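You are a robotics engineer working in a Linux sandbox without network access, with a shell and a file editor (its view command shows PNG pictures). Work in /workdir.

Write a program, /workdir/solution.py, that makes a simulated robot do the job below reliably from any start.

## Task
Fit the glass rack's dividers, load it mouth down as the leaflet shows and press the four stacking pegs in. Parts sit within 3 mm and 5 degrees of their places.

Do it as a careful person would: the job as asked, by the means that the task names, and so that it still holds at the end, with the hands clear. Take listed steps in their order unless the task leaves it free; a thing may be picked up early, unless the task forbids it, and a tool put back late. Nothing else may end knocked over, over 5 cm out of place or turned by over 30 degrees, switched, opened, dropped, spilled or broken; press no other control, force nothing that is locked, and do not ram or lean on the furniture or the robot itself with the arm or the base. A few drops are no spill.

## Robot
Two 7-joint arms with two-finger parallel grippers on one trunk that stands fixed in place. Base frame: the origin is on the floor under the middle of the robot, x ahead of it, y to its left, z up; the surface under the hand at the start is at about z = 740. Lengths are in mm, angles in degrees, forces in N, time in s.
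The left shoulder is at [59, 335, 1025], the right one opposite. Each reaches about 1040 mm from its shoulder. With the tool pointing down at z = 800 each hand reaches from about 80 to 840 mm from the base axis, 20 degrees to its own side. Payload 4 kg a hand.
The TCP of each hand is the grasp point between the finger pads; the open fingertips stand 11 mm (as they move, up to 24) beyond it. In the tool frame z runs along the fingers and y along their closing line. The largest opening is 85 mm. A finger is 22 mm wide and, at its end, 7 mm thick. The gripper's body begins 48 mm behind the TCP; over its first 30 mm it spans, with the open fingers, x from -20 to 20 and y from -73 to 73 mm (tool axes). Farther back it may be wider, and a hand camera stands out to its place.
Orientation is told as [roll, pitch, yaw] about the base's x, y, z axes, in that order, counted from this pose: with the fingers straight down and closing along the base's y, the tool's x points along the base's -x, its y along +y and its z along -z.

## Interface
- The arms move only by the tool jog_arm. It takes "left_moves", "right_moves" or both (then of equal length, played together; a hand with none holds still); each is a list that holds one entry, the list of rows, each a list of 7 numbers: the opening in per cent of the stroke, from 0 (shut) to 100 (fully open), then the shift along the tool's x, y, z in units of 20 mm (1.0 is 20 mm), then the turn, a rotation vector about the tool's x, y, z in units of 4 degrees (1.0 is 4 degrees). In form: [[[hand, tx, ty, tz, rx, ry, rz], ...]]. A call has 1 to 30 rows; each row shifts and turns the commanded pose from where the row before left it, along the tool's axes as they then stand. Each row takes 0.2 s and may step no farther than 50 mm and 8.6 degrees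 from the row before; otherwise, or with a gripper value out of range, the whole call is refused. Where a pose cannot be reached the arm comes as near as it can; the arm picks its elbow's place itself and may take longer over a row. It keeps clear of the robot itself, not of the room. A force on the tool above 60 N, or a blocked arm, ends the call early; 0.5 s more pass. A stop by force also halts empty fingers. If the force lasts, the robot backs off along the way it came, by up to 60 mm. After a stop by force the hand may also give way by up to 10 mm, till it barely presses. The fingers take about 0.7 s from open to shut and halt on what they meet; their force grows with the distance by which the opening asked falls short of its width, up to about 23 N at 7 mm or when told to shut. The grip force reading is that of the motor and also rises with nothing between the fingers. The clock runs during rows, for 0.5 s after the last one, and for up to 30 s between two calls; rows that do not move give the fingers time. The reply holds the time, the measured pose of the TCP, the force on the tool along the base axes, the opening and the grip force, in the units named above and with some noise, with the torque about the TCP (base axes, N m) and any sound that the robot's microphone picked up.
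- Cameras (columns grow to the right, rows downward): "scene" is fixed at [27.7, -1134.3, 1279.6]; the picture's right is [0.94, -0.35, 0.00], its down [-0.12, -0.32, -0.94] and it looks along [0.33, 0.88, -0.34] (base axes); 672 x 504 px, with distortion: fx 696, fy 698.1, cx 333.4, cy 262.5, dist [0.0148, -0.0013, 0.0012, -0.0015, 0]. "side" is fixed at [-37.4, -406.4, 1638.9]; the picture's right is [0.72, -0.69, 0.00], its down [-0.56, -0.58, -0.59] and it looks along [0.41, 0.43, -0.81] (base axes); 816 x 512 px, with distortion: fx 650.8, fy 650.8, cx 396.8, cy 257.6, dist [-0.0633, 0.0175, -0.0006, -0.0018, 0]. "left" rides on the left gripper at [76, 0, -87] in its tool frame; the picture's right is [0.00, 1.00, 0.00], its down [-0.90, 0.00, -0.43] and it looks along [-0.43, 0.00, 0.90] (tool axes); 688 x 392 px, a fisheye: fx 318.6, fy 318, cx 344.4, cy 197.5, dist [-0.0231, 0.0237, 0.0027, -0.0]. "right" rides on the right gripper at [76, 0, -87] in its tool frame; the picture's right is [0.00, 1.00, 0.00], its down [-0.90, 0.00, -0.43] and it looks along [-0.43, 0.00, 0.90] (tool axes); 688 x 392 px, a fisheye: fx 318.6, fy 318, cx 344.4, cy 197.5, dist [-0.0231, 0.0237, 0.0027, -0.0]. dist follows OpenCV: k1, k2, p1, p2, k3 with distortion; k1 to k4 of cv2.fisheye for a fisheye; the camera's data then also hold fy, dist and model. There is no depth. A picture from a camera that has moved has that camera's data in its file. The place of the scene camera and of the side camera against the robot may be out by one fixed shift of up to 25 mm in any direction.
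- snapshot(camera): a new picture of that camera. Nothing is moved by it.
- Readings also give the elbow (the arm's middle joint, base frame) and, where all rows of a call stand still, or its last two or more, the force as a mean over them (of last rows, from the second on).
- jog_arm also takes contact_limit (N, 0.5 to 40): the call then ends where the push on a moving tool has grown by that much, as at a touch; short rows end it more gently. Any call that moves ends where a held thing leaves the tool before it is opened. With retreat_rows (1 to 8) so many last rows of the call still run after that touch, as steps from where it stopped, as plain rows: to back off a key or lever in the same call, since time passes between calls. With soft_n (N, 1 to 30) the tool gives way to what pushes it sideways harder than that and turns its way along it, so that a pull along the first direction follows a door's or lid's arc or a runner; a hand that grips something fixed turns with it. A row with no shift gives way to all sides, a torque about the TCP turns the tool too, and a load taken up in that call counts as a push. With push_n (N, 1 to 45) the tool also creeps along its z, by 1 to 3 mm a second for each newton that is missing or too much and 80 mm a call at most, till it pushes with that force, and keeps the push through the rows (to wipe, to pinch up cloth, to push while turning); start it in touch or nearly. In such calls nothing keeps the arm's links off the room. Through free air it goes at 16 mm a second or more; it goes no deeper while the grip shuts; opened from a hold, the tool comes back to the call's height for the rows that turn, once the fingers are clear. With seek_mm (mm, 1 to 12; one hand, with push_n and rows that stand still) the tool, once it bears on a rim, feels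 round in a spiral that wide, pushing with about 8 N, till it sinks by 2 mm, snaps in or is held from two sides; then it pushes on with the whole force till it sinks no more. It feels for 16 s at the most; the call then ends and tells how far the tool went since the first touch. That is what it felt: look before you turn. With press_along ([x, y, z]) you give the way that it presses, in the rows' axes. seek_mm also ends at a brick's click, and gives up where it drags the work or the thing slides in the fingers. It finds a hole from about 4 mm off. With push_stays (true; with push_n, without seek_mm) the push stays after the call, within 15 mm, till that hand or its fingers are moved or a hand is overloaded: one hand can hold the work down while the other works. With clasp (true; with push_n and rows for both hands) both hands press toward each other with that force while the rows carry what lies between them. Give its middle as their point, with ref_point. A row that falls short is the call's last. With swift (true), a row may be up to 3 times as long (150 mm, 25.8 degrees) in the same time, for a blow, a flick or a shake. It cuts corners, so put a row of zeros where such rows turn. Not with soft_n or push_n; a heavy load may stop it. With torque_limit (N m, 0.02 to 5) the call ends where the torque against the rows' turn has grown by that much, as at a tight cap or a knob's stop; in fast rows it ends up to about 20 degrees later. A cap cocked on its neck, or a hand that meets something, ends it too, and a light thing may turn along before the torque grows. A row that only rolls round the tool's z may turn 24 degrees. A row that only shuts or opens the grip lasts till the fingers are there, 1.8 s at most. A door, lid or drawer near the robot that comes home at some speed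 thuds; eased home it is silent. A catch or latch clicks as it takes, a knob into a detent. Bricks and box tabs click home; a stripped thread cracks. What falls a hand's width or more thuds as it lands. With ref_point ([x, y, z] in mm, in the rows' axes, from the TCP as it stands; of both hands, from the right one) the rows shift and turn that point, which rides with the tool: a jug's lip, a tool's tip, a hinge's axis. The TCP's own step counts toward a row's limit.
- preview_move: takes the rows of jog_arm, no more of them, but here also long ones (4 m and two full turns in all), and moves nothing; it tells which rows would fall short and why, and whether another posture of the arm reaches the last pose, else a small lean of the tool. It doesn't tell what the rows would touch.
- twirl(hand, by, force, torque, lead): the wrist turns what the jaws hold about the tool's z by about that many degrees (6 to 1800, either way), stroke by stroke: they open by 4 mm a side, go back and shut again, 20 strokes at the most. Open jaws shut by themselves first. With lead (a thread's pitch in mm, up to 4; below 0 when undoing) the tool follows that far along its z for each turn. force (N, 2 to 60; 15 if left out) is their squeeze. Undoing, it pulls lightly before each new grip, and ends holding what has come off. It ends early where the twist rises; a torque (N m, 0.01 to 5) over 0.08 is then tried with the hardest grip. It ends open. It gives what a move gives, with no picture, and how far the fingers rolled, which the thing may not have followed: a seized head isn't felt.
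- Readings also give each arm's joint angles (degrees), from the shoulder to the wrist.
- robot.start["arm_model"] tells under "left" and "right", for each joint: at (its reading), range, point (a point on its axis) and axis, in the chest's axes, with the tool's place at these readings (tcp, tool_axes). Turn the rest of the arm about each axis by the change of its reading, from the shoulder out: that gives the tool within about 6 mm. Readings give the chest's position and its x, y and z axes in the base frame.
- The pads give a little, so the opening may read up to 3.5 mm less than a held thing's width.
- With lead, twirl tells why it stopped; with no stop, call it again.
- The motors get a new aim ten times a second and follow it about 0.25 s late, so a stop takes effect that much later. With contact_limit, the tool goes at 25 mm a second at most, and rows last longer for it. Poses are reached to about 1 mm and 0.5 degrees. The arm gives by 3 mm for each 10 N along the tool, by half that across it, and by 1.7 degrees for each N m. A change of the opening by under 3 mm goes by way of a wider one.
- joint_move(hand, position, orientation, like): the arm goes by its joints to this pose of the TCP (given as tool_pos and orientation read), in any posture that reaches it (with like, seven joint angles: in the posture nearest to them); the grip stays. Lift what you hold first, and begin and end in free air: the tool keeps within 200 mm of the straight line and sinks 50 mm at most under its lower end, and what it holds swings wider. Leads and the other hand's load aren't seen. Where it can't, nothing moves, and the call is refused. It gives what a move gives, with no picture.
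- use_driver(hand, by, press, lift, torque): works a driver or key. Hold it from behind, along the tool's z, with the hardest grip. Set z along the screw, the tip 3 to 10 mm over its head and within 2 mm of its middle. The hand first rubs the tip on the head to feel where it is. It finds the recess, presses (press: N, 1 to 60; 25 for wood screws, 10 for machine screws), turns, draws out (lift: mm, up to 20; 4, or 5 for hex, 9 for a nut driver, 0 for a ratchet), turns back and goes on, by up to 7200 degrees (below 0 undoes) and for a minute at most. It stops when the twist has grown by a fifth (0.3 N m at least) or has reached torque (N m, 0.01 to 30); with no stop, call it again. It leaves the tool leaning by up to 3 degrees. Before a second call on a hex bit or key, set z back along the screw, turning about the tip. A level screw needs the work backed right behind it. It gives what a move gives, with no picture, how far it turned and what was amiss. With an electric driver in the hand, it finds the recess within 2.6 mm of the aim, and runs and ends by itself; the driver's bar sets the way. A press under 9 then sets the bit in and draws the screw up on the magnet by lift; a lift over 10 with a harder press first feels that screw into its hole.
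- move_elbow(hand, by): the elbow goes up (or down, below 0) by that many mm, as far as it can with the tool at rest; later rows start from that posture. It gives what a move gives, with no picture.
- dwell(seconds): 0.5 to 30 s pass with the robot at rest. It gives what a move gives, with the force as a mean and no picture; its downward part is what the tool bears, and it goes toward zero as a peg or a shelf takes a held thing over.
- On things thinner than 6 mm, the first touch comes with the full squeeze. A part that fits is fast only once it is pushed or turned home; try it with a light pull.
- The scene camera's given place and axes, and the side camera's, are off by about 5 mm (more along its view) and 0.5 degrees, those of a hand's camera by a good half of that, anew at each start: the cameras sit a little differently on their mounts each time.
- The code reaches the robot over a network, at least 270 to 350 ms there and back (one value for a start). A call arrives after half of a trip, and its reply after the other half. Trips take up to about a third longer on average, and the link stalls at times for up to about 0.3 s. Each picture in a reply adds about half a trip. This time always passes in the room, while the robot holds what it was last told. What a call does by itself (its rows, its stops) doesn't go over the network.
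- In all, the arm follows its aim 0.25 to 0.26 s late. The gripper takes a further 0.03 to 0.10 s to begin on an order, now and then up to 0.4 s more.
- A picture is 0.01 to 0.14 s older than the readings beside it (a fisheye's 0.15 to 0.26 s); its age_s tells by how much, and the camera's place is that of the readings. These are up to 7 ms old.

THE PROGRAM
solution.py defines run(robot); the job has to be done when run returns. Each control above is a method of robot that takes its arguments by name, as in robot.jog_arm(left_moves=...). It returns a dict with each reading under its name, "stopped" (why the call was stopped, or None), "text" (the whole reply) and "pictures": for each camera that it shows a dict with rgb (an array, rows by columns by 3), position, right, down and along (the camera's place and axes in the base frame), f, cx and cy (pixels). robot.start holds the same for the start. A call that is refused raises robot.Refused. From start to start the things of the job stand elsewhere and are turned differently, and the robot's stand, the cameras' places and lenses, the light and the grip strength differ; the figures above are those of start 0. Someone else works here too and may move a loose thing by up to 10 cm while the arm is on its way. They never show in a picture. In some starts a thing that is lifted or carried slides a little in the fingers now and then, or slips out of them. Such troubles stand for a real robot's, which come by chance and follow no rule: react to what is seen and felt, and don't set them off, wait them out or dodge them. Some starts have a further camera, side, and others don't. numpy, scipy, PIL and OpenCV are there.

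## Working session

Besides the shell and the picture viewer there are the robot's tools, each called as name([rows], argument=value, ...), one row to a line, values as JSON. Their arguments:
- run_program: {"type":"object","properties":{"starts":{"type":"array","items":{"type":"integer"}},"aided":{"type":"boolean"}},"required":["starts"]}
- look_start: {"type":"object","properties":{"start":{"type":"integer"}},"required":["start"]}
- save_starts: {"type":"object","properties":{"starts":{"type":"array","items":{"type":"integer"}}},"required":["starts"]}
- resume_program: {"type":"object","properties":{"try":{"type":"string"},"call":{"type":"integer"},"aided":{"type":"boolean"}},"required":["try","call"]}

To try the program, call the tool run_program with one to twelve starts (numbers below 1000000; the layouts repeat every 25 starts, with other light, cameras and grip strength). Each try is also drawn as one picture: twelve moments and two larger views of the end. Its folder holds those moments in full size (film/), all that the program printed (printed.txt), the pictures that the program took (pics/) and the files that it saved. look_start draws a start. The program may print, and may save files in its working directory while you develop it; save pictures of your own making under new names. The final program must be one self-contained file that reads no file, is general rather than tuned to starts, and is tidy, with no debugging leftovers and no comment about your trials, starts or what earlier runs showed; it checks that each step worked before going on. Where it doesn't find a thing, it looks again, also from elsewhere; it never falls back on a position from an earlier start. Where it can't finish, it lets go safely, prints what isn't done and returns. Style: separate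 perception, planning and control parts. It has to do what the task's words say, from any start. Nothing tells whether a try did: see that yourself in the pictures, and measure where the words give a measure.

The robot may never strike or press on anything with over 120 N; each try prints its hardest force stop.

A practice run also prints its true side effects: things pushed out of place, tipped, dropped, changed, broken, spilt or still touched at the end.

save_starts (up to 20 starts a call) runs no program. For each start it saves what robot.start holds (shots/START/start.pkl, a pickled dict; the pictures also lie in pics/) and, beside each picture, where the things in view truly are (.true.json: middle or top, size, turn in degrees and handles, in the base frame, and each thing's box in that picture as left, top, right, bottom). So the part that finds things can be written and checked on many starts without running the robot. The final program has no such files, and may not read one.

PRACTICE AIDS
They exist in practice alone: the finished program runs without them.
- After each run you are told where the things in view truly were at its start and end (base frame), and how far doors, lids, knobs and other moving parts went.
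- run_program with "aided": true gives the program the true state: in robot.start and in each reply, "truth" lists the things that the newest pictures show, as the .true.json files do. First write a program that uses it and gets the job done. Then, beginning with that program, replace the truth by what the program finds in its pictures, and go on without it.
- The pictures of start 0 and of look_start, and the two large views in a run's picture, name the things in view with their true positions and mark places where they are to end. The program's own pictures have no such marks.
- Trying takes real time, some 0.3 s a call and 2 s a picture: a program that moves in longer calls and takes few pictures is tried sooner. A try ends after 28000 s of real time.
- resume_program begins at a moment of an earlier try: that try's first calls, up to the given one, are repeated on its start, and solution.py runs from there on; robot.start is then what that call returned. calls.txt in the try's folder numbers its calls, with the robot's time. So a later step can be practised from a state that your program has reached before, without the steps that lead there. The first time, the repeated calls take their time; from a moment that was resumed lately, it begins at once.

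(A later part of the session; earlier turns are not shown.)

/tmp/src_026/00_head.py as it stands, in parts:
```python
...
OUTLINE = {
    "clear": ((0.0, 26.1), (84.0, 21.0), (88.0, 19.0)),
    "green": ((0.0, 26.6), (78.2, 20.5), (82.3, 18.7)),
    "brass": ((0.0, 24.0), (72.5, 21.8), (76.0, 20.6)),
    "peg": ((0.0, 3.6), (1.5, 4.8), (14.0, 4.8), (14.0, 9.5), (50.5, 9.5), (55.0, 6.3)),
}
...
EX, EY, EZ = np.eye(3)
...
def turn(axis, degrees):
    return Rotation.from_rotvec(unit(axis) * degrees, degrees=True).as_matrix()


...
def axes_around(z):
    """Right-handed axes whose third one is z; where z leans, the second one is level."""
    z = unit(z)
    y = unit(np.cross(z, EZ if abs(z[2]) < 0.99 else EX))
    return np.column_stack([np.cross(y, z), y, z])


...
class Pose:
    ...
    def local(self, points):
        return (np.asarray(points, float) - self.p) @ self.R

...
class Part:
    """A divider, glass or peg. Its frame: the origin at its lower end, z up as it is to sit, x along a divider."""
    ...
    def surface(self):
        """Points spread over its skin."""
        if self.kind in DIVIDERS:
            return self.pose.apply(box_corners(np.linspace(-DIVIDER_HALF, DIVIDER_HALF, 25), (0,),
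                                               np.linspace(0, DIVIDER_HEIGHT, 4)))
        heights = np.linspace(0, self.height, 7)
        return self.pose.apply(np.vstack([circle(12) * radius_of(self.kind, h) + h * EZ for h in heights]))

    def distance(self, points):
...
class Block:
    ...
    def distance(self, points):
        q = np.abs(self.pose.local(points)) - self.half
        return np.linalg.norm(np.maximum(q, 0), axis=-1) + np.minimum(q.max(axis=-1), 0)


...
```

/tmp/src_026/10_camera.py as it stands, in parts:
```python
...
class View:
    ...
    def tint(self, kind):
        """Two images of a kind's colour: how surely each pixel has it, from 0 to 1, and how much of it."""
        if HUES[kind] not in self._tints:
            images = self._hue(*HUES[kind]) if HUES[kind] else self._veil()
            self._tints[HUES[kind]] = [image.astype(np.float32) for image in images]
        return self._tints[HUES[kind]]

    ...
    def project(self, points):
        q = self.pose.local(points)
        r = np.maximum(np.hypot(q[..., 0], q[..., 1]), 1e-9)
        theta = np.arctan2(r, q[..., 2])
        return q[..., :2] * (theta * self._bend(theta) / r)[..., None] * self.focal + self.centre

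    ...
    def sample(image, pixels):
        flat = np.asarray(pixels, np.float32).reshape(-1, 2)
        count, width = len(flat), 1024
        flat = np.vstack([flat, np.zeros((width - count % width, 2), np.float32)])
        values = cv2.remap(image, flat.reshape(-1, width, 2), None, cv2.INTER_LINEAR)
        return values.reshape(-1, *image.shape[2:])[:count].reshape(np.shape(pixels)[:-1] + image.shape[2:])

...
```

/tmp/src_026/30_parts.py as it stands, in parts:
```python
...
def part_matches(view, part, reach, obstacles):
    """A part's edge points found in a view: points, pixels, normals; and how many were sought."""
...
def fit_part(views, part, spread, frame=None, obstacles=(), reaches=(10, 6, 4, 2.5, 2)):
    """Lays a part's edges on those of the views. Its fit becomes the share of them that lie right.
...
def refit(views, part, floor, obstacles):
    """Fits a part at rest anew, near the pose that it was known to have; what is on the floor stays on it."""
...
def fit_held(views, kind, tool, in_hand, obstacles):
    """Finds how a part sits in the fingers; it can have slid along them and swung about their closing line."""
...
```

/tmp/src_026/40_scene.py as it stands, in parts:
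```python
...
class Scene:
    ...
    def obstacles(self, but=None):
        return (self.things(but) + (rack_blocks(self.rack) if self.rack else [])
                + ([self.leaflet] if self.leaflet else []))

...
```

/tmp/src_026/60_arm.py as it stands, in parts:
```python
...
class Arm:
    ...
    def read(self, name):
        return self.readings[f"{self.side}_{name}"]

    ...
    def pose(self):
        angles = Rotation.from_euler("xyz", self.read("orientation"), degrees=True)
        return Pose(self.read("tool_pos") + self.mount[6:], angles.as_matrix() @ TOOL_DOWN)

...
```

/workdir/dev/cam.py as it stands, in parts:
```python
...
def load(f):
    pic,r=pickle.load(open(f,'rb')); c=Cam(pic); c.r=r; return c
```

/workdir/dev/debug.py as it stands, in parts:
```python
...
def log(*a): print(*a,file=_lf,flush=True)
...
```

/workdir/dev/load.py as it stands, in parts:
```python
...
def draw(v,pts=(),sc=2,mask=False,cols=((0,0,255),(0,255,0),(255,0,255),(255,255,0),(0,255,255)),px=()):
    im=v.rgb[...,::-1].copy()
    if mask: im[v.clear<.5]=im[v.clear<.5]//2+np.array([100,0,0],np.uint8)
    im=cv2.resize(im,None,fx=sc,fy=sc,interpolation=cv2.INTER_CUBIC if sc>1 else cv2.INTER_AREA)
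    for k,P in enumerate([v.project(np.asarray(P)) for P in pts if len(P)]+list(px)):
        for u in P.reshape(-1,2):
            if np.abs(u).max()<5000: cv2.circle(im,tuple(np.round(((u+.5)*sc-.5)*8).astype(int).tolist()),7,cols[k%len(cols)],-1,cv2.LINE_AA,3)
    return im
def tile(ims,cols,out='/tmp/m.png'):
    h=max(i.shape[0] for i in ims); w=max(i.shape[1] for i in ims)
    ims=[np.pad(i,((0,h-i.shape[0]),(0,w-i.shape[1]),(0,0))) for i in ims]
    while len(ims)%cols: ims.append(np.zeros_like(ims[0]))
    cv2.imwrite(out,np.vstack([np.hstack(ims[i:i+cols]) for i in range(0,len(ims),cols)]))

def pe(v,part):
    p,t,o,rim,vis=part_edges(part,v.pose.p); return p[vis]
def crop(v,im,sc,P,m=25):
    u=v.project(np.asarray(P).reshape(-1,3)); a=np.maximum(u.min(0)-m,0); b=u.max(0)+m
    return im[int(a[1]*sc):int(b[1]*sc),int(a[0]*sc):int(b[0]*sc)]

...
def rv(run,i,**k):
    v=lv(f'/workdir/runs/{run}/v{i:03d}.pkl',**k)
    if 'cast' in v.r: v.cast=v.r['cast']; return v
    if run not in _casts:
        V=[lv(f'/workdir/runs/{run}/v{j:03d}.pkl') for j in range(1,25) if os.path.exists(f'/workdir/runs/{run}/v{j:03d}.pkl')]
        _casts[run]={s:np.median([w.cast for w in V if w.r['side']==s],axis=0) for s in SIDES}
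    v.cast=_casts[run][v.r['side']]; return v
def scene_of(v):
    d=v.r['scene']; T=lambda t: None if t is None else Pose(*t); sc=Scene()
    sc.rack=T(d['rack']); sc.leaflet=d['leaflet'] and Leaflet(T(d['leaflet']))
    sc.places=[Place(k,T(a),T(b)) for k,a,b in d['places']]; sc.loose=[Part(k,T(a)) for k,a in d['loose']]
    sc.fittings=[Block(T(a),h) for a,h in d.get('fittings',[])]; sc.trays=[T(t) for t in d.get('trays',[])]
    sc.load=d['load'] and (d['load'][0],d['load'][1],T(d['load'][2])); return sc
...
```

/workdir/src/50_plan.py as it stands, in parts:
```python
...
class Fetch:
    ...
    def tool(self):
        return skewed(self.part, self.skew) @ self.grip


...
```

```bash
cd /workdir; cat src/30_parts.py
```

```text
# ---- Dividers, glasses and pegs

def round_edges(kind, bases, axes, eye, count):
    """The edges of a round part in many poses, as seen from the eye.

    Gives points, tangents, the way out, whether each lies on the outline and whether it can be seen.
    """
    outline = np.array(OUTLINE[kind])
    axes = np.broadcast_to(axes, bases.shape)[:, None]
    to_eye = eye - bases[:, None]
    eye_h = np.sum(to_eye * axes, axis=2, keepdims=True)
    eye_r = np.maximum(np.linalg.norm(to_eye - eye_h * axes, axis=2, keepdims=True), 1e-6)
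    front = (to_eye - eye_h * axes) / eye_r
    side = np.cross(axes, front)
    faces = [(0.0, -1.0)] + [unit([dh, -dr]) for dh, dr in np.diff(outline, axis=0)] + [(0.0, 1.0)]
    pieces = []

    def add(h, r, cos, sin, tangent, out, on_outline, seen):
        shape = np.broadcast_shapes(np.shape(h), cos.shape, eye_h.shape)[:2]
        share = (PIN - h) / np.maximum(eye_h - h, 1e-6)
        crossing = np.hypot(r * cos + share * (eye_r - r * cos), r * sin * (1 - share))
        behind_head = (kind == "peg") & (h < PIN) & (eye_h > PIN) & (crossing < outline[:, 1].max() + 0.7)
        vectors = bases[:, None] + h * axes + r * (cos * front + sin * side), tangent, out
        pieces.append([np.broadcast_to(v, (*shape, 3)) for v in vectors]
                      + [np.broadcast_to(flag, (*shape, 1))[..., 0] for flag in (on_outline, seen & ~behind_head)])

    for k, (h, r) in enumerate(outline):
        if r < outline[:, 1].max() and k + 1 < len(outline) and outline[k + 1, 0] == h:
            continue
        cos, sin = circle(max(12, round(count * r / 25))).T[:2, None, :, None]
        below, above = (n[0] * (eye_r * cos - r) + n[1] * (eye_h - h) > 0 for n in faces[k:k + 2])
        normal = np.add(faces[k], faces[k + 1])
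        add(h, r, cos, sin, cos * side - sin * front, normal[0] * (cos * front + sin * side) + normal[1] * axes,
            below ^ above, below | above if k == len(outline) - 1 and kind in GLASSES else below ^ above)
    for (h0, r0), (h1, r1) in zip(outline, outline[1:]):
        if h1 - h0 > 8:
            slope = (r1 - r0) / (h1 - h0)
            h = np.linspace(h0 + 2, h1 - 2, max(3, round(count * (h1 - h0) / 160)))[None, :, None]
            graze = (r0 + slope * (eye_h - h0)) / eye_r
            cos = np.clip(graze, -1, 1)
            for sin in (np.sqrt(1 - cos * cos), -np.sqrt(1 - cos * cos)):
                out = cos * front + sin * side
                add(h, r0 + slope * (h - h0), cos, sin, axes + slope * out, out, True, np.abs(graze) < 0.97)
    return [np.concatenate(column, axis=1) for column in zip(*pieces)]


def divider_edges(kind, pose, eye):
    """Like round_edges, for one divider. The corners on its slotted side are chamfered."""
    half = np.array([DIVIDER_HALF, DIVIDER_THICK / 2, DIVIDER_HEIGHT / 2])
    eye = pose.local(eye) - half * EZ
    runs = (np.linspace(-88, 88, 36), np.array([-0.4, 0.0, 0.4] * 3), np.linspace(-22, 22, 12))
    rows = []
    for along, run in enumerate(runs):
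        for signs in itertools.product((-1, 1), repeat=2):
            normals = np.delete(np.eye(3), along, axis=0) * np.array(signs)[:, None]
            out = normals.sum(axis=0)
            first, second = normals @ (eye - out * half) > 0
            shown = first != second and (along != 1 or out[2] > 0)
            corner = out * half
            if along == 1 and (out[2] > 0) == (kind == "blue"):
                corner -= DIVIDER_CHAMFER * normals[int(out @ (eye - corner) > 0) ^ int(first)]
            rows += [(corner + s * np.eye(3)[along] + half * EZ, np.eye(3)[along], out, shown) for s in run]
    points, tangents, out, shown = (np.array(column) for column in zip(*rows))
    return pose.apply(points), tangents @ pose.R.T, out @ pose.R.T, shown, shown


def part_edges(part, eye):
    if part.kind in DIVIDERS:
        return divider_edges(part.kind, part.pose, eye)
    return [a[0] for a in round_edges(part.kind, part.pose.p[None], part.axis, eye, 90 if part.kind == "peg" else 56)]


def part_matches(view, part, reach, obstacles):
    """A part's edge points found in a view: points, pixels, normals; and how many were sought."""
    points, tangents, out, on_outline, seen = part_edges(part, view.pose.p)
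    sought = seen & (on_outline | (part.kind == "clear"))
    sought[sought] = view.sees(points[sought], obstacles)
    points = points[sought]
    pixels, normals = view.normals(points, tangents[sought], out[sought])
    if part.kind == "clear":
        offset, found = view.edge_offsets(view.grey, pixels, normals, reach, 0, 2.0)
        doubled = np.column_stack([normals[:, 0] ** 2 - normals[:, 1] ** 2, 2 * normals[:, 0] * normals[:, 1]])
        found &= np.sum(view.sample(view.grain, pixels + offset[:, None] * normals) * doubled, axis=1) > 0.15
    else:
        sure, amount = view.tint(part.kind)
        image, least = (sure, 0.15) if reach > 3 else (amount, 6.0)
        offset, found = view.edge_offsets(image, pixels, normals, reach, -1, least)
        found &= view.sample(sure, pixels + (offset[:, None] - 1.5) * normals) > 0.3
    return points[found], (pixels + offset[:, None] * normals)[found], normals[found], len(points)


def fit_part(views, part, spread, frame=None, obstacles=(), reaches=(10, 6, 4, 2.5, 2)):
    """Lays a part's edges on those of the views. Its fit becomes the share of them that lie right.

    spread tells how far it may shift (mm) and turn (degrees) from its pose, along and about the frame's axes.
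    """
    frame = frame or Pose(part.middle, np.eye(3))
    obstacles = [obstacle for obstacle in obstacles if obstacle.distance(part.middle) < 160]
    stiffness = np.diag(0.6 / np.square(np.maximum(spread, 1e-3)))
    inside, state = frame.inverse() @ part.pose, np.zeros(6)

    def placed():
        return frame @ Pose(state[:3], from_rotvec(state[3:])) @ inside

    for reach in reaches:
        pose = placed()
        matches = [part_matches(view, Part(part.kind, pose), reach, obstacles) for view in views]
        if sum(len(m[0]) for m in matches) < 8:
            return Part(part.kind, pose)
        for _ in range(4):
            moved, errors, slopes = placed() @ pose.inverse(), [], []
            for view, (points, pixels, normals, _) in zip(views, matches):
                points = moved.apply(points)
                probes = view.project(points + np.vstack([np.zeros(3), 0.1 * frame.R.T])[:, None])
                across = np.sum((probes - pixels) * normals, axis=2)
                pull = (across[1:] - across[0]).T / 0.1
                errors.append(across[0])
                slopes.append(np.hstack([pull, np.radians(np.cross(frame.local(points) - state[:3], pull))]))
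            errors, slopes = np.concatenate(errors), np.vstack(slopes)
            weighted = slopes.T / (1 + (errors / (reach / 3.5)) ** 2) / 3
            state = state - np.linalg.solve(weighted @ slopes + stiffness, weighted @ errors + stiffness @ state)
    part = Part(part.kind, placed(), np.sum(np.abs(errors) < 1.0) / max(sum(m[3] for m in matches), 40))
    if part.kind == "clear":
        part.fit *= np.clip((veil_share(views, part, obstacles) - 0.3) / 0.3, 0, 1)
    return part


def veil_share(views, part, obstacles):
    """How much of a clear glass's body shows its tint; faint edges alone are found on a bare table too."""
    points = part.middle + 0.7 * (part.surface() - part.middle)
    tints = [view.sample(view.tint("clear")[0], view.project(points))[view.sees(points, obstacles)] for view in views]
    return sum(map(np.sum, tints)) / max(sum(map(len, tints)), 10)


def colour_share(views, kind, points):
    """For each row of points, the share of those in view that show the kind's colour (or a glint)."""
    shown = seen = 0
    for view in views:
        pixels = view.project(points)
        clear = view.sample(view.clear, pixels) > 0.99
        glint = view.sample(view.rgb, pixels).min(axis=-1) > 235 if kind == "brass" else 0
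        shown = shown + np.sum(np.maximum(view.sample(view.tint(kind)[0], pixels), 0.5 * glint) * clear, axis=-1)
        seen = seen + clear.sum(axis=-1)
    return shown / np.maximum(seen, points.shape[-2] / 2)


def core_points(kind, bases, axes):
    return bases[:, None] + np.linspace(0.35, 0.85, 4)[:, None] * height_of(kind) * axes[:, None]


def grain_along(view, points, tangents):
    """How well the view's edges run along the tangents at these points, from -1 to 1."""
    pixels = view.project(points)
    u, v = np.moveaxis(unit(view.project(points + tangents) - pixels), -1, 0)
    grain = view.sample(cv2.GaussianBlur(view.grain, (0, 0), 1.6), pixels)
    return grain[..., 0] * (v * v - u * u) - grain[..., 1] * 2 * u * v


def outline_scores(views, kind, bases, axes):
    """How well the edges of the views run along those of a round part, for each of many poses."""
    total, count = np.zeros(len(bases)), np.zeros(len(bases))
    for view in views:
        rows = np.flatnonzero(view.sees(bases + axes * height_of(kind) / 2))
        for chunk in np.array_split(rows, 1 + len(rows) // 4000) if len(rows) else ():
            points, tangents, _, _, seen = round_edges(kind, bases[chunk], axes[chunk], view.pose.p, 18)
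            total[chunk] += np.sum(seen * grain_along(view, points, tangents), axis=1)
            count[chunk] += seen.sum(axis=1)
    return total / (count + 25)


def round_guesses(views, kind, middles, axes, most):
    """The likeliest poses of a round part among all pairs of these middles and axes."""
    middles = middles[colour_share(views, kind, middles[:, None]) > 0.45]
    middles, axes = np.repeat(middles, len(axes), axis=0), np.tile(axes, (len(middles), 1))
    bases = middles - axes * height_of(kind) / 2
    if not len(bases):
        return []
    scores = outline_scores(views, kind, bases, axes)
    scores += 0.5 * (colour_share(views, kind, core_points(kind, bases, axes)) - 0.7)
    guesses = []
    while len(guesses) < most and scores.max() > 0.1:
        best = scores.argmax()
        guesses.append(Pose(bases[best], axes_around(axes[best])))
        scores[(np.linalg.norm(middles - middles[best], axis=1) < 15) & (axes @ axes[best] > 0)] = 0
    return guesses


def divider_guesses(views, kind, floor):
    """Poses of dividers on edge that would explain the long patches of their colour."""
    guesses = []
    for view in views:
        mask = cv2.morphologyEx((view.tint(kind)[0] * view.clear > 0.5).astype(np.uint8), cv2.MORPH_CLOSE,
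                                np.ones((5, 5), np.uint8))
        for contour in cv2.findContours(mask, cv2.RETR_EXTERNAL, cv2.CHAIN_APPROX_NONE)[0]:
            if len(contour) < 100:
                continue
            spots = view.on_level(contour[:, 0], TABLE + TRAY + DIVIDER_HEIGHT)
            spots = view.on_level(contour[:, 0], floor(spots.mean(axis=0)) + DIVIDER_HEIGHT)
            along = np.linalg.svd(spots - spots.mean(axis=0), full_matrices=False)[2][0]
            across = np.cross(EZ, along)
            across *= np.sign(across @ (spots.mean(axis=0) - view.pose.p))
            a, b = np.percentile(spots @ along, (0.5, 99.5))
            if 0.6 < (b - a) / (2 * DIVIDER_HALF) < 1.4:
                far = np.percentile(spots @ across, 80) - DIVIDER_THICK / 2
                for middle in {a + DIVIDER_HALF, b - DIVIDER_HALF}:
                    foot = middle * along + far * across
                    guesses.append(level_pose(*foot[:2], floor(foot), heading(along)))
    return guesses


def level_grid(centre, reach, step, floor, height, taken):
    """Points of a grid at a height over the floor, without those at which something else is known to be."""
    xs, ys = (np.arange(c - r, c + r + 0.1, step) for c, r in zip(centre, np.broadcast_to(reach, 2)))
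    points = box_corners(xs, ys, (0,))
    points[:, 2] = floor(points) + height
    for obstacle in taken:
        points = points[obstacle.distance(points) > 5]
    return points


def distinct(parts):
    """Keeps the best fitting of all parts that claim the same room."""
    kept = []
    for part in sorted(parts, key=lambda p: -p.fit):
        if all(np.linalg.norm(part.middle - other.middle) > (14 if "peg" in (part.kind, other.kind) else 35)
               for other in kept):
            kept.append(part)
    return kept


def find_standing(views, kind, centre, reach, floor, taken):
    """The parts of a kind that stand within reach of the centre; floor gives the height under any point."""
    if kind in DIVIDERS:
        guesses, spread = divider_guesses(views, kind, floor), (20, 20, 0.7, 1, 0.3, 5)
    else:
        middles = level_grid(centre, reach, 3.0 if kind == "peg" else 4.0, floor, height_of(kind) / 2, taken)
        guesses, spread = round_guesses(views, kind, middles, EZ[None], 8), (10, 10, 0.5, 0, 0, 0)
    reaches = (5, 3, 2, 2) if kind == "clear" else (8, 5, 4, 2.5, 2)
    return distinct(fit_part(views, Part(kind, pose), spread, pose, reaches=reaches) for pose in guesses)


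def find_lying(views, kind, centre, reach, floor, taken):
    """The round parts of a kind that lie on their side."""
    height = radius_of(kind, height_of(kind) / 2)
    middles = level_grid(centre, reach, 3.0 if kind == "peg" else 5.0, floor, height, taken)
    return distinct(fit_part(views, Part(kind, pose), (10, 10, 1, 3, 3, 10), reaches=(8, 5, 4, 2.5, 2))
                    for pose in round_guesses(views, kind, middles, circle(24), 6))


def stray_colour(view, kind, obstacles):
    """An image that is up to 1 where a kind's colour shows and nothing known explains it, and down to -1 elsewhere."""
    stray = 2 * view.tint(kind)[0] - 1
    for obstacle in obstacles:
        if isinstance(obstacle, Part):
            behind = view.cover([obstacle.surface()], grow=3) > 0
            stray[behind] = 0 if HUES[obstacle.kind] == HUES[kind] else np.maximum(stray[behind], -0.3)
        elif isinstance(obstacle, Leaflet):
            page = box_corners(np.linspace(-PAGE_HALF, PAGE_HALF, 9), np.linspace(0, PAGE_TOP, 7), (0,))
            stray[view.cover([obstacle.page.apply(page)]) > 0] = 0
    return stray * view.clear


def stray_spot(view, kind, centre, obstacles):
    """Where the biggest unexplained patch of a kind's colour near the centre is; None if there is none."""
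    width = 3.0 if kind == "peg" else 10.0 if kind == "clear" else 6.0
    stray = cv2.GaussianBlur(stray_colour(view, kind, obstacles), (0, 0), width)
    _, _, stats, middles = cv2.connectedComponentsWithStats((stray > 0.3).astype(np.uint8))
    spots = view.on_level(middles, TABLE + 30)
    areas = stats[:, cv2.CC_STAT_AREA] * (np.linalg.norm(spots - centre, axis=1) < 260)
    areas[0] = 0
    return spots[areas.argmax()] if areas.max() > 2 * width ** 2 else None


def skin(kind):
    """Points over a part, from its middle, and for each its normal times its share of the whole skin."""
    if kind in DIVIDERS:
        points = box_corners(np.linspace(-88, 88, 12), (0,), (-20, 0, 20))
        return points, np.tile(EY / len(points), (len(points), 1))
    height = height_of(kind)
    rings = [(circle(7) * radius_of(kind, h) + h * EZ, circle(7) * 2 * radius_of(kind, h) * height / 42)
             for h in (np.arange(6) + 0.5) * height / 6]
    rings += [(circle(4) * 0.65 * radius_of(kind, h) + h * EZ, np.tile(EZ * radius_of(kind, h) ** 2 / 4, (4, 1)))
              for h in (0, height)]
    points, normals = (np.vstack(column) for column in zip(*rings))
    return points - height / 2 * EZ, normals / np.linalg.norm(normals, axis=1).sum()


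def tumbled_guesses(views, kind, centre, obstacles):
    """Poses, however turned, in which a part would cover most of the stray colour round the centre, and little else."""
    random, (points, normals) = np.random.default_rng(0), skin(kind)
    strays = [cv2.GaussianBlur(stray_colour(view, kind, obstacles), (0, 0), 2.0) for view in views]

    def scores(middles, turns):
        spots, faces = (np.einsum("nij,kj->nki", turns.as_matrix(), rows) for rows in (points, normals))
        spots += middles[:, None]
        covered = sum(view.sample(stray, view.project(spots))
                      * np.abs(np.einsum("nki,ni->nk", faces, unit(view.pose.p - middles)))
                      for view, stray in zip(views, strays))
        return covered.sum(axis=1) - 0.05 * np.maximum(TABLE - spots[..., 2].min(axis=1), 0)

    step = 4.0 if kind == "peg" else 8.0
    middles = box_corners(*(c + np.arange(-12, 13) * step for c in centre[:2]), TABLE + np.arange(4.0, 130, step))
    depth = sum(view.sample(cv2.GaussianBlur(stray, (0, 0), step), view.project(middles))
                for view, stray in zip(views, strays))
    middles = np.repeat(middles[np.argsort(-depth)[:300]], 60, axis=0)
    turns = Rotation.random(len(middles), random)
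    best, tries = np.argsort(-scores(middles, turns))[:24], 40
    for spread in np.geomspace(12, 1, 12):
        shifts, swings = spread * random.normal(size=(2, len(best) * tries, 3))
        shifts[::tries] = swings[::tries] = 0
        middles = middles[best.repeat(tries)] + shifts * step / 8
        turns = turns[best.repeat(tries)] * Rotation.from_rotvec(swings * [2, 1, 1], degrees=True)
        merit = scores(middles, turns).reshape(-1, tries)
        best = (merit.argmax(axis=1) + tries * np.arange(len(best)))[np.argsort(-merit.max(axis=1))]
    return [Pose(middles[i] - R[:, 2] * height_of(kind) / 2, R) for i, R in zip(best[:8], turns[best[:8]].as_matrix())]


def find_tumbled(views, kind, centre, obstacles):
    """The part near the centre that has come to rest in whatever pose. The views must be from different sides."""
    def fitted(part):
        return fit_part(views, part, (8, 8, 8, 8, 8, 8), None, obstacles, (8, 5, 4, 2.5, 2, 2))

    def holes_filled(part):
        holes = part.pose.apply(box_corners(DIVIDER_HOLES, (0,), (DIVIDER_HOLE_ROW[kind],)))
        return colour_share(views, kind, holes) - 0.12 * part.axis[2]

    guesses = [Part(kind, pose) for pose in tumbled_guesses(views, kind, centre, obstacles)]
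    part = max((fitted(part) for guess in guesses for part in (guess, guess.upended())), key=lambda p: p.fit)
    return fitted(min(part, part.upended(), key=holes_filled)) if kind in DIVIDERS else part


def in_sight(views, part, obstacles):
    """Whether most of a part's outline would show in one of the views."""
    obstacles = [obstacle for obstacle in obstacles if obstacle.distance(part.middle) < 160]
    for view in views:
        points, _, _, on_outline, seen = part_edges(part, view.pose.p)
        points = points[on_outline & seen]
        if np.linalg.norm(part.middle - view.pose.p) < 480 and view.sees(points, obstacles).mean() > 0.6:
            return True
    return False


def refit(views, part, floor, obstacles):
    """Fits a part at rest anew, near the pose that it was known to have; what is on the floor stays on it."""
    gap = part.surface()[:, 2].min() - floor(part.middle)
    frame = Pose(part.middle, part.pose.R if part.kind in DIVIDERS and part.tilt < 5 else np.eye(3))
    if abs(gap) > 2.5 or 8 < part.tilt < 80:
        spread = (2, 2, 0.5 * len(views), 1.5, 1.5, 2)
    else:
        gap -= DIVIDER_THICK / 2 * abs(part.pose.R[2, 1]) if part.kind in DIVIDERS else 0
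        part = Part(part.kind, part.pose.shifted(-gap * EZ))
        spread = (4, 4, 0.4, *((2, 2, 4) if part.tilt >= 5 else (0.7, 0.2, 2) if part.kind in DIVIDERS else (0, 0, 0)))
    fits = [fit_part(views, part, spread, frame, obstacles, (4, 2.5, 2))]
    if fits[0].fit < SURE_FIT:
        fits.append(fit_part(views, part, spread, frame, obstacles, (10, 7, 4, 2.5, 2)))
    return max(fits, key=lambda p: p.fit)


def fit_held(views, kind, tool, in_hand, obstacles):
    """Finds how a part sits in the fingers; it can have slid along them and swung about their closing line."""
    pads = Pose(tool.apply([0, 0, 10]), tool.R)
    roll = 8 if kind in DIVIDERS and grip_width(kind, in_hand) > DIVIDER_THICK else 0.4
    best = None
    for x, z, swing in ((0, 0, 0), (0, 7, 0), (6, 3, 0), (-6, 3, 0), (0, 3, 9), (0, 3, -9), (0, 14, 0),
                        (12, 3, 0), (-12, 3, 0), (0, 3, 18), (0, 3, -18)):
        guess = pads @ Pose(np.array([x, 0, z]), turn(EY, swing)) @ pads.inverse() @ tool @ in_hand
        reaches = (4, 3, 2.5, 2) if best is None else (10, 7, 4, 2.5, 2)
        part = fit_part(views, Part(kind, guess), (3, 0.3, 3, roll, 3, 0.4), pads, obstacles, reaches)
        if best is None or part.fit > 1.25 * best.fit + 0.02:
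            best = part
        if best.fit > SURE_FIT:
            break
    return Part(kind, tool.inverse() @ best.pose, best.fit)
```

```bash
cd /workdir; cat > /tmp/a5.py <<'E'
exec(open('/workdir/dev/load.py').read())
ims=[]
def lying(m,az): 
    ax=turn(EZ,az)@EX; return Part('peg',Pose(np.array(m)-ax*27.5,axes_around(ax)))
for run,ids,ref in (('033_start18',(108,109,128,130),130),('033_start69',(107,138,144,145),145)):
    P=[p for p in scene_of(rv(run,ref)).loose if p.kind=='peg'][0]; print(P.middle,P.axis)
    for i in ids:
        v=rv(run,i); sc=scene_of(v)
        q=fit_part([v],P,(4,4,.4,2,2,4),None,[],(4,2.5,2))
        pts,px,n,cnt=part_matches(v,q,2,[])
        print(run,i,q.middle,round(q.tilt),'%.2f'%q.fit,len(pts),cnt)
        im=draw(v,[pe(v,q)[::2]],sc=3); c=crop(v,im,3,q.surface(),14)
        t=cv2.resize(cv2.cvtColor((v.tint('peg')[0]*255).astype(np.uint8),cv2.COLOR_GRAY2BGR),None,fx=3,fy=3)
        ims.append(np.hstack([c,crop(v,t,3,q.surface(),14)])[:420,:640])
tile(ims,2)
E
python3 /tmp/a5.py
```

```text
[710.04 461.66 749.84] [-0.09  0.99  0.06]
033_start18 108 [710.23 461.46 749.69] 85 0.48 78 88
033_start18 109 [709.72 462.05 749.72] 86 0.49 75 90
033_start18 128 [711.   462.34 749.7 ] 87 0.71 87 90
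033_start18 130 [709.54 461.52 749.66] 85 0.67 71 90
[288.86 419.23 749.48] [-0.06  1.    0.04]
033_start69 107 [288.92 419.03 749.35] 86 0.47 77 88
033_start69 138 [288.55 419.15 749.47] 88 0.57 57 84
033_start69 144 [288.85 419.21 749.38] 87 0.54 79 90
033_start69 145 [288.07 419.78 749.39] 87 0.44 79 91
```

View /tmp/m.png

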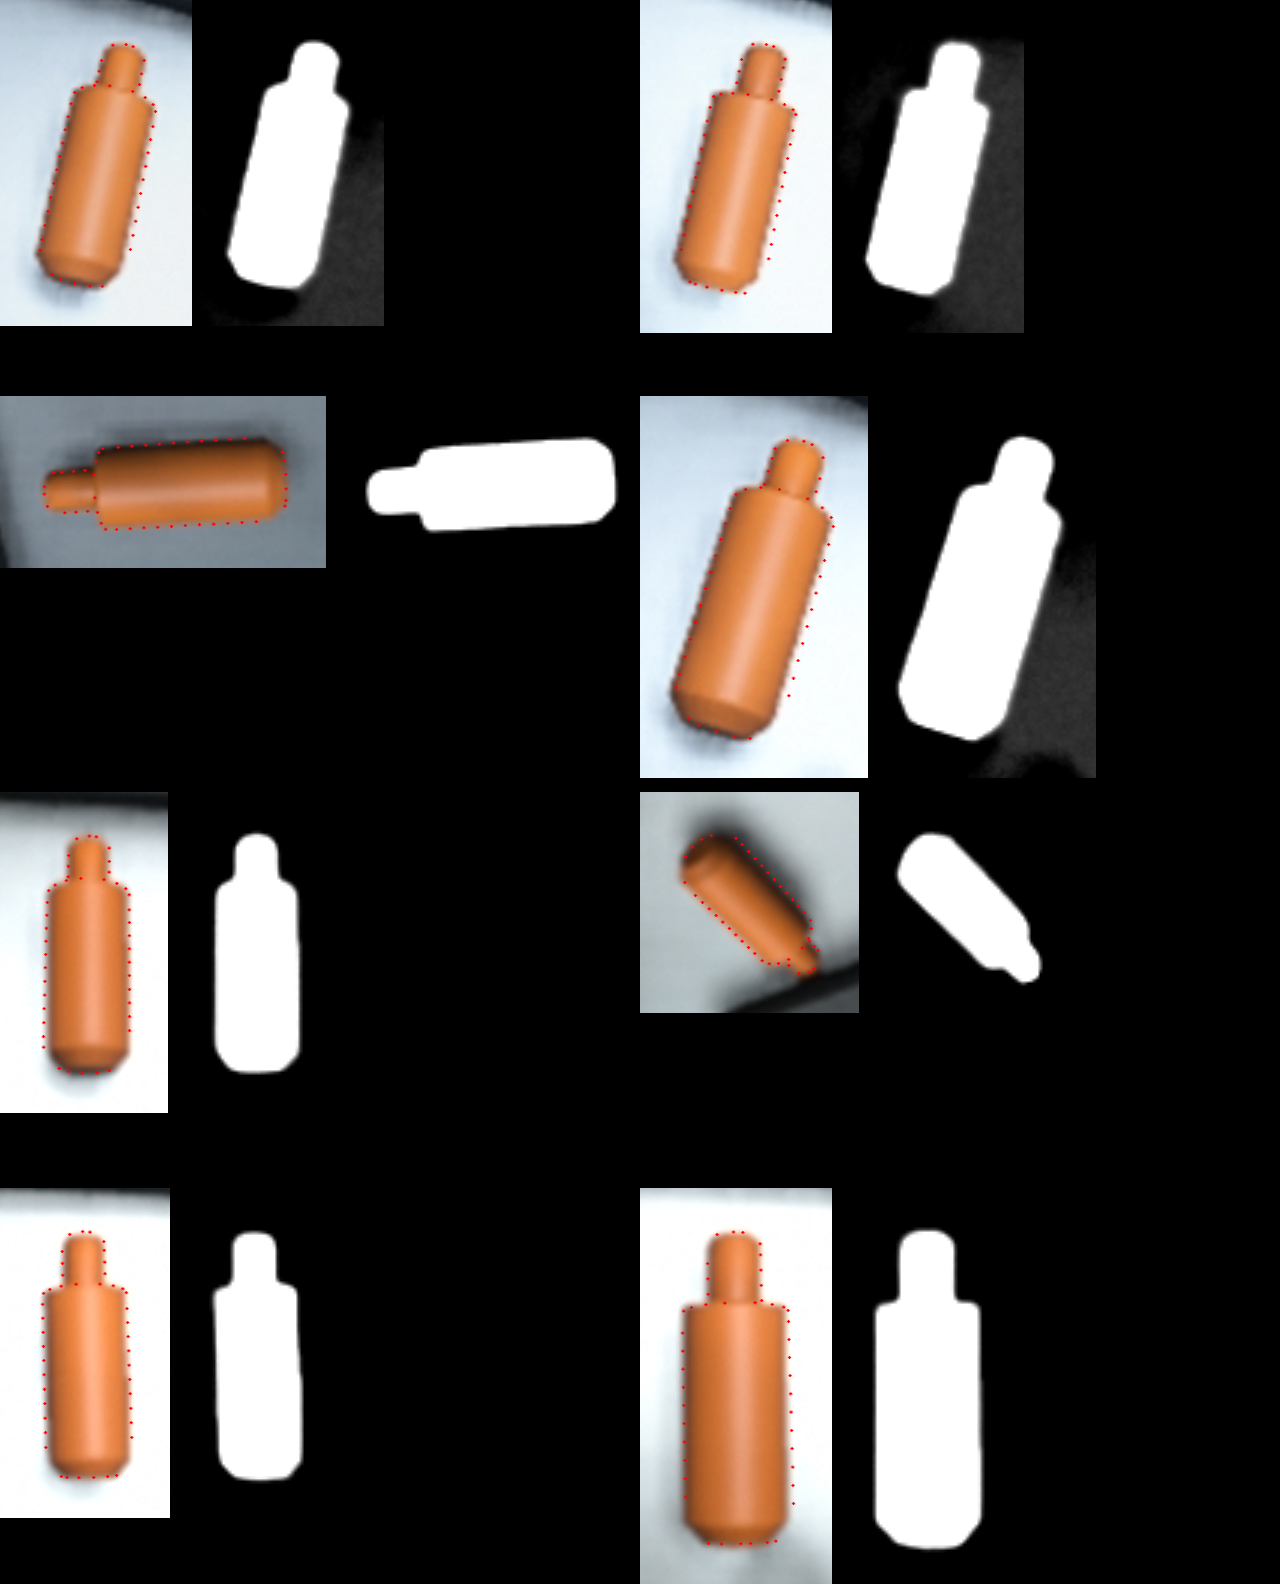

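```bash
cd /workdir; cat > /tmp/a6.py <<'E'
exec(open('/workdir/dev/load.py').read())
import re
S=[]
for d in sorted(glob.glob('/workdir/runs/033_*')+glob.glob('/workdir/runs/025_*')):
    run=os.path.basename(d); L=open(d+'/log.txt').read().splitlines(); looks=[]
    for l in L:
        m=re.match(r'\s+look v(\d+)',l)
        if m: looks.append(int(m[1]))
        if l.startswith('HELD peg'):
            V=[rv(run,i) for i in looks[-2:]]; sc=scene_of(V[1])
            P=min((p for p in sc.loose if p.kind=='peg'),key=lambda p:np.linalg.norm(p.middle-V[1].tool.p))
            S.append((run,looks[-2:],V,P,sc))
print(len(S),sum(s[3].tilt>45 for s in S))
# residual profile along the height, both sides averaged
H=[];E=[];T=[];B=[]
for run,ids,V,P,sc in S:
    q=sc.refit(V,P); q=Part('peg',q.pose,q.fit)
    for v in V[1:]:
        ob=[o for o in sc.obstacles(P) if o.distance(P.middle)<160]
        q=fit_part(V,q,(2,2,1,2,2,2),None,ob,(3,3,3))
        pts,px,n,cnt=part_matches(v,q,3,ob)
        e=np.sum((px-v.project(pts))*n,axis=1)*np.linalg.norm(pts-v.pose.p,axis=1)/318
        loc=q.pose.local(pts); H+=loc[:,2].tolist(); E+=e.tolist(); T+=[P.tilt>45]*len(e)
        bg=v.sample(v.grey,px+4*n); B+=bg.tolist()
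H,E,T,B=map(np.array,(H,E,T,B))
for name,m0 in (('lying bright',T&(B>170)),('lying dark',T&(B<=170)),('standing bright',~T&(B>170)),('standing dark',~T&(B<=170))):
    print(name,' '.join('%s:%.2f(%d)'%(a,np.median(E[m]),m.sum()) for a,b in ((-1,.5),(1,2),(3,13),(13.5,14.5),(15,25),(25,38),(38,49),(50,51),(54,56)) for m in [m0&(H>a)&(H<b)] if m.sum()>5))
pickle.dump([(r,i) for r,i,*_ in S],open('/tmp/pegviews.pkl','wb'))
E
python3 /tmp/a6.py; grep -h -m1 -A12 "stacking peg" shots/1/*scene*.true.json shots/1/pics/*scene*.true.json 2>/dev/null | tr -d ' \n' | cut -c1-400
```

```text
95 16
lying bright -1:-0.97(35) 1:-0.55(24) 3:-0.29(118) 13.5:-0.20(133) 15:-0.41(135) 25:-0.48(158) 38:-0.46(135) 50:-0.33(10) 54:0.30(70)
lying dark -1:-0.08(34) 1:-0.15(24) 3:0.05(66) 13.5:0.31(110) 15:-0.14(57) 25:-0.16(98) 38:-0.24(89) 50:0.04(25) 54:0.23(82)
standing bright 13.5:0.03(97) 15:-0.18(72) 25:-0.20(112) 38:-0.26(108) 50:-0.15(300)
standing dark -1:-0.22(9) 1:-0.34(28) 3:0.05(16) 13.5:0.01(1012) 15:-0.07(816) 25:-0.07(1069) 38:-0.20(928) 50:0.04(1219) 54:0.24(39)
{"time_s":0.0,"things":[{"name":"glassrack","centre":[560.0,0.0,770.0],"size":[237.0,237.0,61.0],"yaw":-90.0,"tilt":0,"foot_top_z":[740.0,801.0],"box":[173,254,409,404]},{"name":"bluedivider","centre":[681.0,310.0,771.0],"size":[193.0,3.0,54.0],"yaw":-91.0,"tilt":0,"foot_top_z":[744.0,798.0],"box":[217,212,274,268]},{"name":"yellowdivider","centre":[626.0,311.0,771.0],"size":[193.0,3.0,54.0],"yaw"
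```

```bash
cd /workdir; cat > /tmp/a7.py <<'E'
exec(open('/workdir/dev/load.py').read())
import re
S=[];Hd=[]
for d in sorted(glob.glob('/workdir/runs/033_*')+glob.glob('/workdir/runs/025_*')+glob.glob('/workdir/runs/026_*')):
    run=os.path.basename(d); L=open(d+'/log.txt').read().splitlines(); looks=[]
    for l in L:
        m=re.match(r'\s+look v(\d+)',l)
        if m: looks.append(int(m[1]))
        if l.startswith('HELD peg'):
            V=[rv(run,i) for i in looks[-2:]]; sc=scene_of(V[1])
            P=min((p for p in sc.loose if p.kind=='peg'),key=lambda p:np.linalg.norm(p.middle-V[1].tool.p))
            if P.tilt>45 or len(S)%2: S.append((V,P,sc))
            elif np.random.rand()<.3: S.append((V,P,sc))
        if l.startswith('  INHAND peg') and np.random.rand()<.4:
            V=[rv(run,i) for i in looks[-2:]]; sc=scene_of(V[0]); Hd.append((V,sc))
print(len(S),len(Hd))
base=None
for r0,r1,rp_ in ((9.5,9.5,4.8),(9.35,9.35,4.7),(9.25,9.25,4.7),(9.4,9.15,4.7),(9.15,9.15,4.6)):
    OUTLINE['peg']=((0.0, 3.6), (1.5, rp_), (14.0, rp_), (14.0, r0), (50.5, r1), (55.0, 6.3))
    F=np.array([[P.tilt>45]+[sc.refit([v],P).fit for v in V] for V,P,sc in S]); ly=F[:,0]>0
    Q=[fit_held(V,'peg',V[0].tool,sc.load[2],sc.obstacles()) for V,sc in Hd]; tips=np.array([q.pose.p for q in Q])
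    base=tips if base is None else base
    pc=lambda a:np.percentile(a,(0,10,50)).round(2)
    print(r0,r1,'lying',pc(F[ly,1]),pc(F[ly,2]),'standing',pc(F[~ly,1]),pc(F[~ly,2]),'held',pc([q.fit for q in Q]),'dtip',np.abs(tips-base).max(0),(tips-base).mean(0))
E
python3 /tmp/a7.py
```

```text
72 64
9.5 9.5 lying [0.45 0.49 0.64] [0.43 0.47 0.61] standing [0.51 0.69 0.97] [0.57 0.83 0.99] held [0.38 0.45 0.65] dtip [0. 0. 0.] [0. 0. 0.]
9.35 9.35 lying [0.52 0.54 0.78] [0.45 0.52 0.86] standing [0.63 0.82 1.  ] [0.85 0.88 0.99] held [0.39 0.52 0.7 ] dtip [3.37 0.16 2.  ] [ 0.33 -0.   -0.21]
9.25 9.25 lying [0.53 0.55 0.84] [0.52 0.58 0.86] standing [0.79 0.86 1.  ] [0.82 0.87 0.96] held [0.33 0.52 0.67] dtip [4.12 0.15 2.47] [ 0.47 -0.   -0.26]
9.4 9.15 lying [0.52 0.54 0.82] [0.52 0.56 0.86] standing [0.76 0.84 1.  ] [0.82 0.89 0.96] held [0.37 0.48 0.68] dtip [4.46 0.18 1.65] [ 0.35  0.01 -0.18]
9.15 9.15 lying [0.6  0.67 0.89] [0.63 0.69 0.86] standing [0.83 0.88 0.96] [0.76 0.82 0.91] held [0.4  0.5  0.67] dtip [4.67 0.16 2.7 ] [ 0.69  0.01 -0.38]
```

```bash
cd /workdir && ls && ls src dev && wc -l src/*.py && cat dev/build.sh && ls runs | tail -20
```

```text
dev
pics
runs
shots
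solution.py
src
start0
dev:
build.sh
cal007.pkl
cam.py
debug.py
drift.py
drops.py
e1.py
e2.py
e3.py
e4.py
e5.py
e6.py
e7.py
ev.sh
hem.py
lay.py
lean.py
lib0.py
load.py
mont.py
plot.py
resume.py
rk.py
sub.py
unused.py

src:
00_head.py
10_camera.py
20_rack.py
30_parts.py
35_leaflet.py
40_scene.py
50_plan.py
60_arm.py
70_job.py
   336 src/00_head.py
   159 src/10_camera.py
   193 src/20_rack.py
   375 src/30_parts.py
    68 src/35_leaflet.py
   174 src/40_scene.py
   502 src/50_plan.py
   195 src/60_arm.py
   632 src/70_job.py
  2634 total
#!/bin/bash
# build.sh            -> clean solution ; build.sh debug [extra.py] -> with logging
cd /workdir
if [ "$1" = debug ]; then cat src/*.py dev/debug.py $2 > solution.py; else cat src/*.py > solution.py; fi
python3 -c "import ast;ast.parse(open('/workdir/solution.py').read())"
027_start46
027_start47
028_start18
029_start18
030_start18
031_start18
032_start18
033_start118
033_start143
033_start18
033_start43
033_start68
033_start69
033_start70
033_start71
033_start72
033_start73
033_start74
033_start93
034_start18
```

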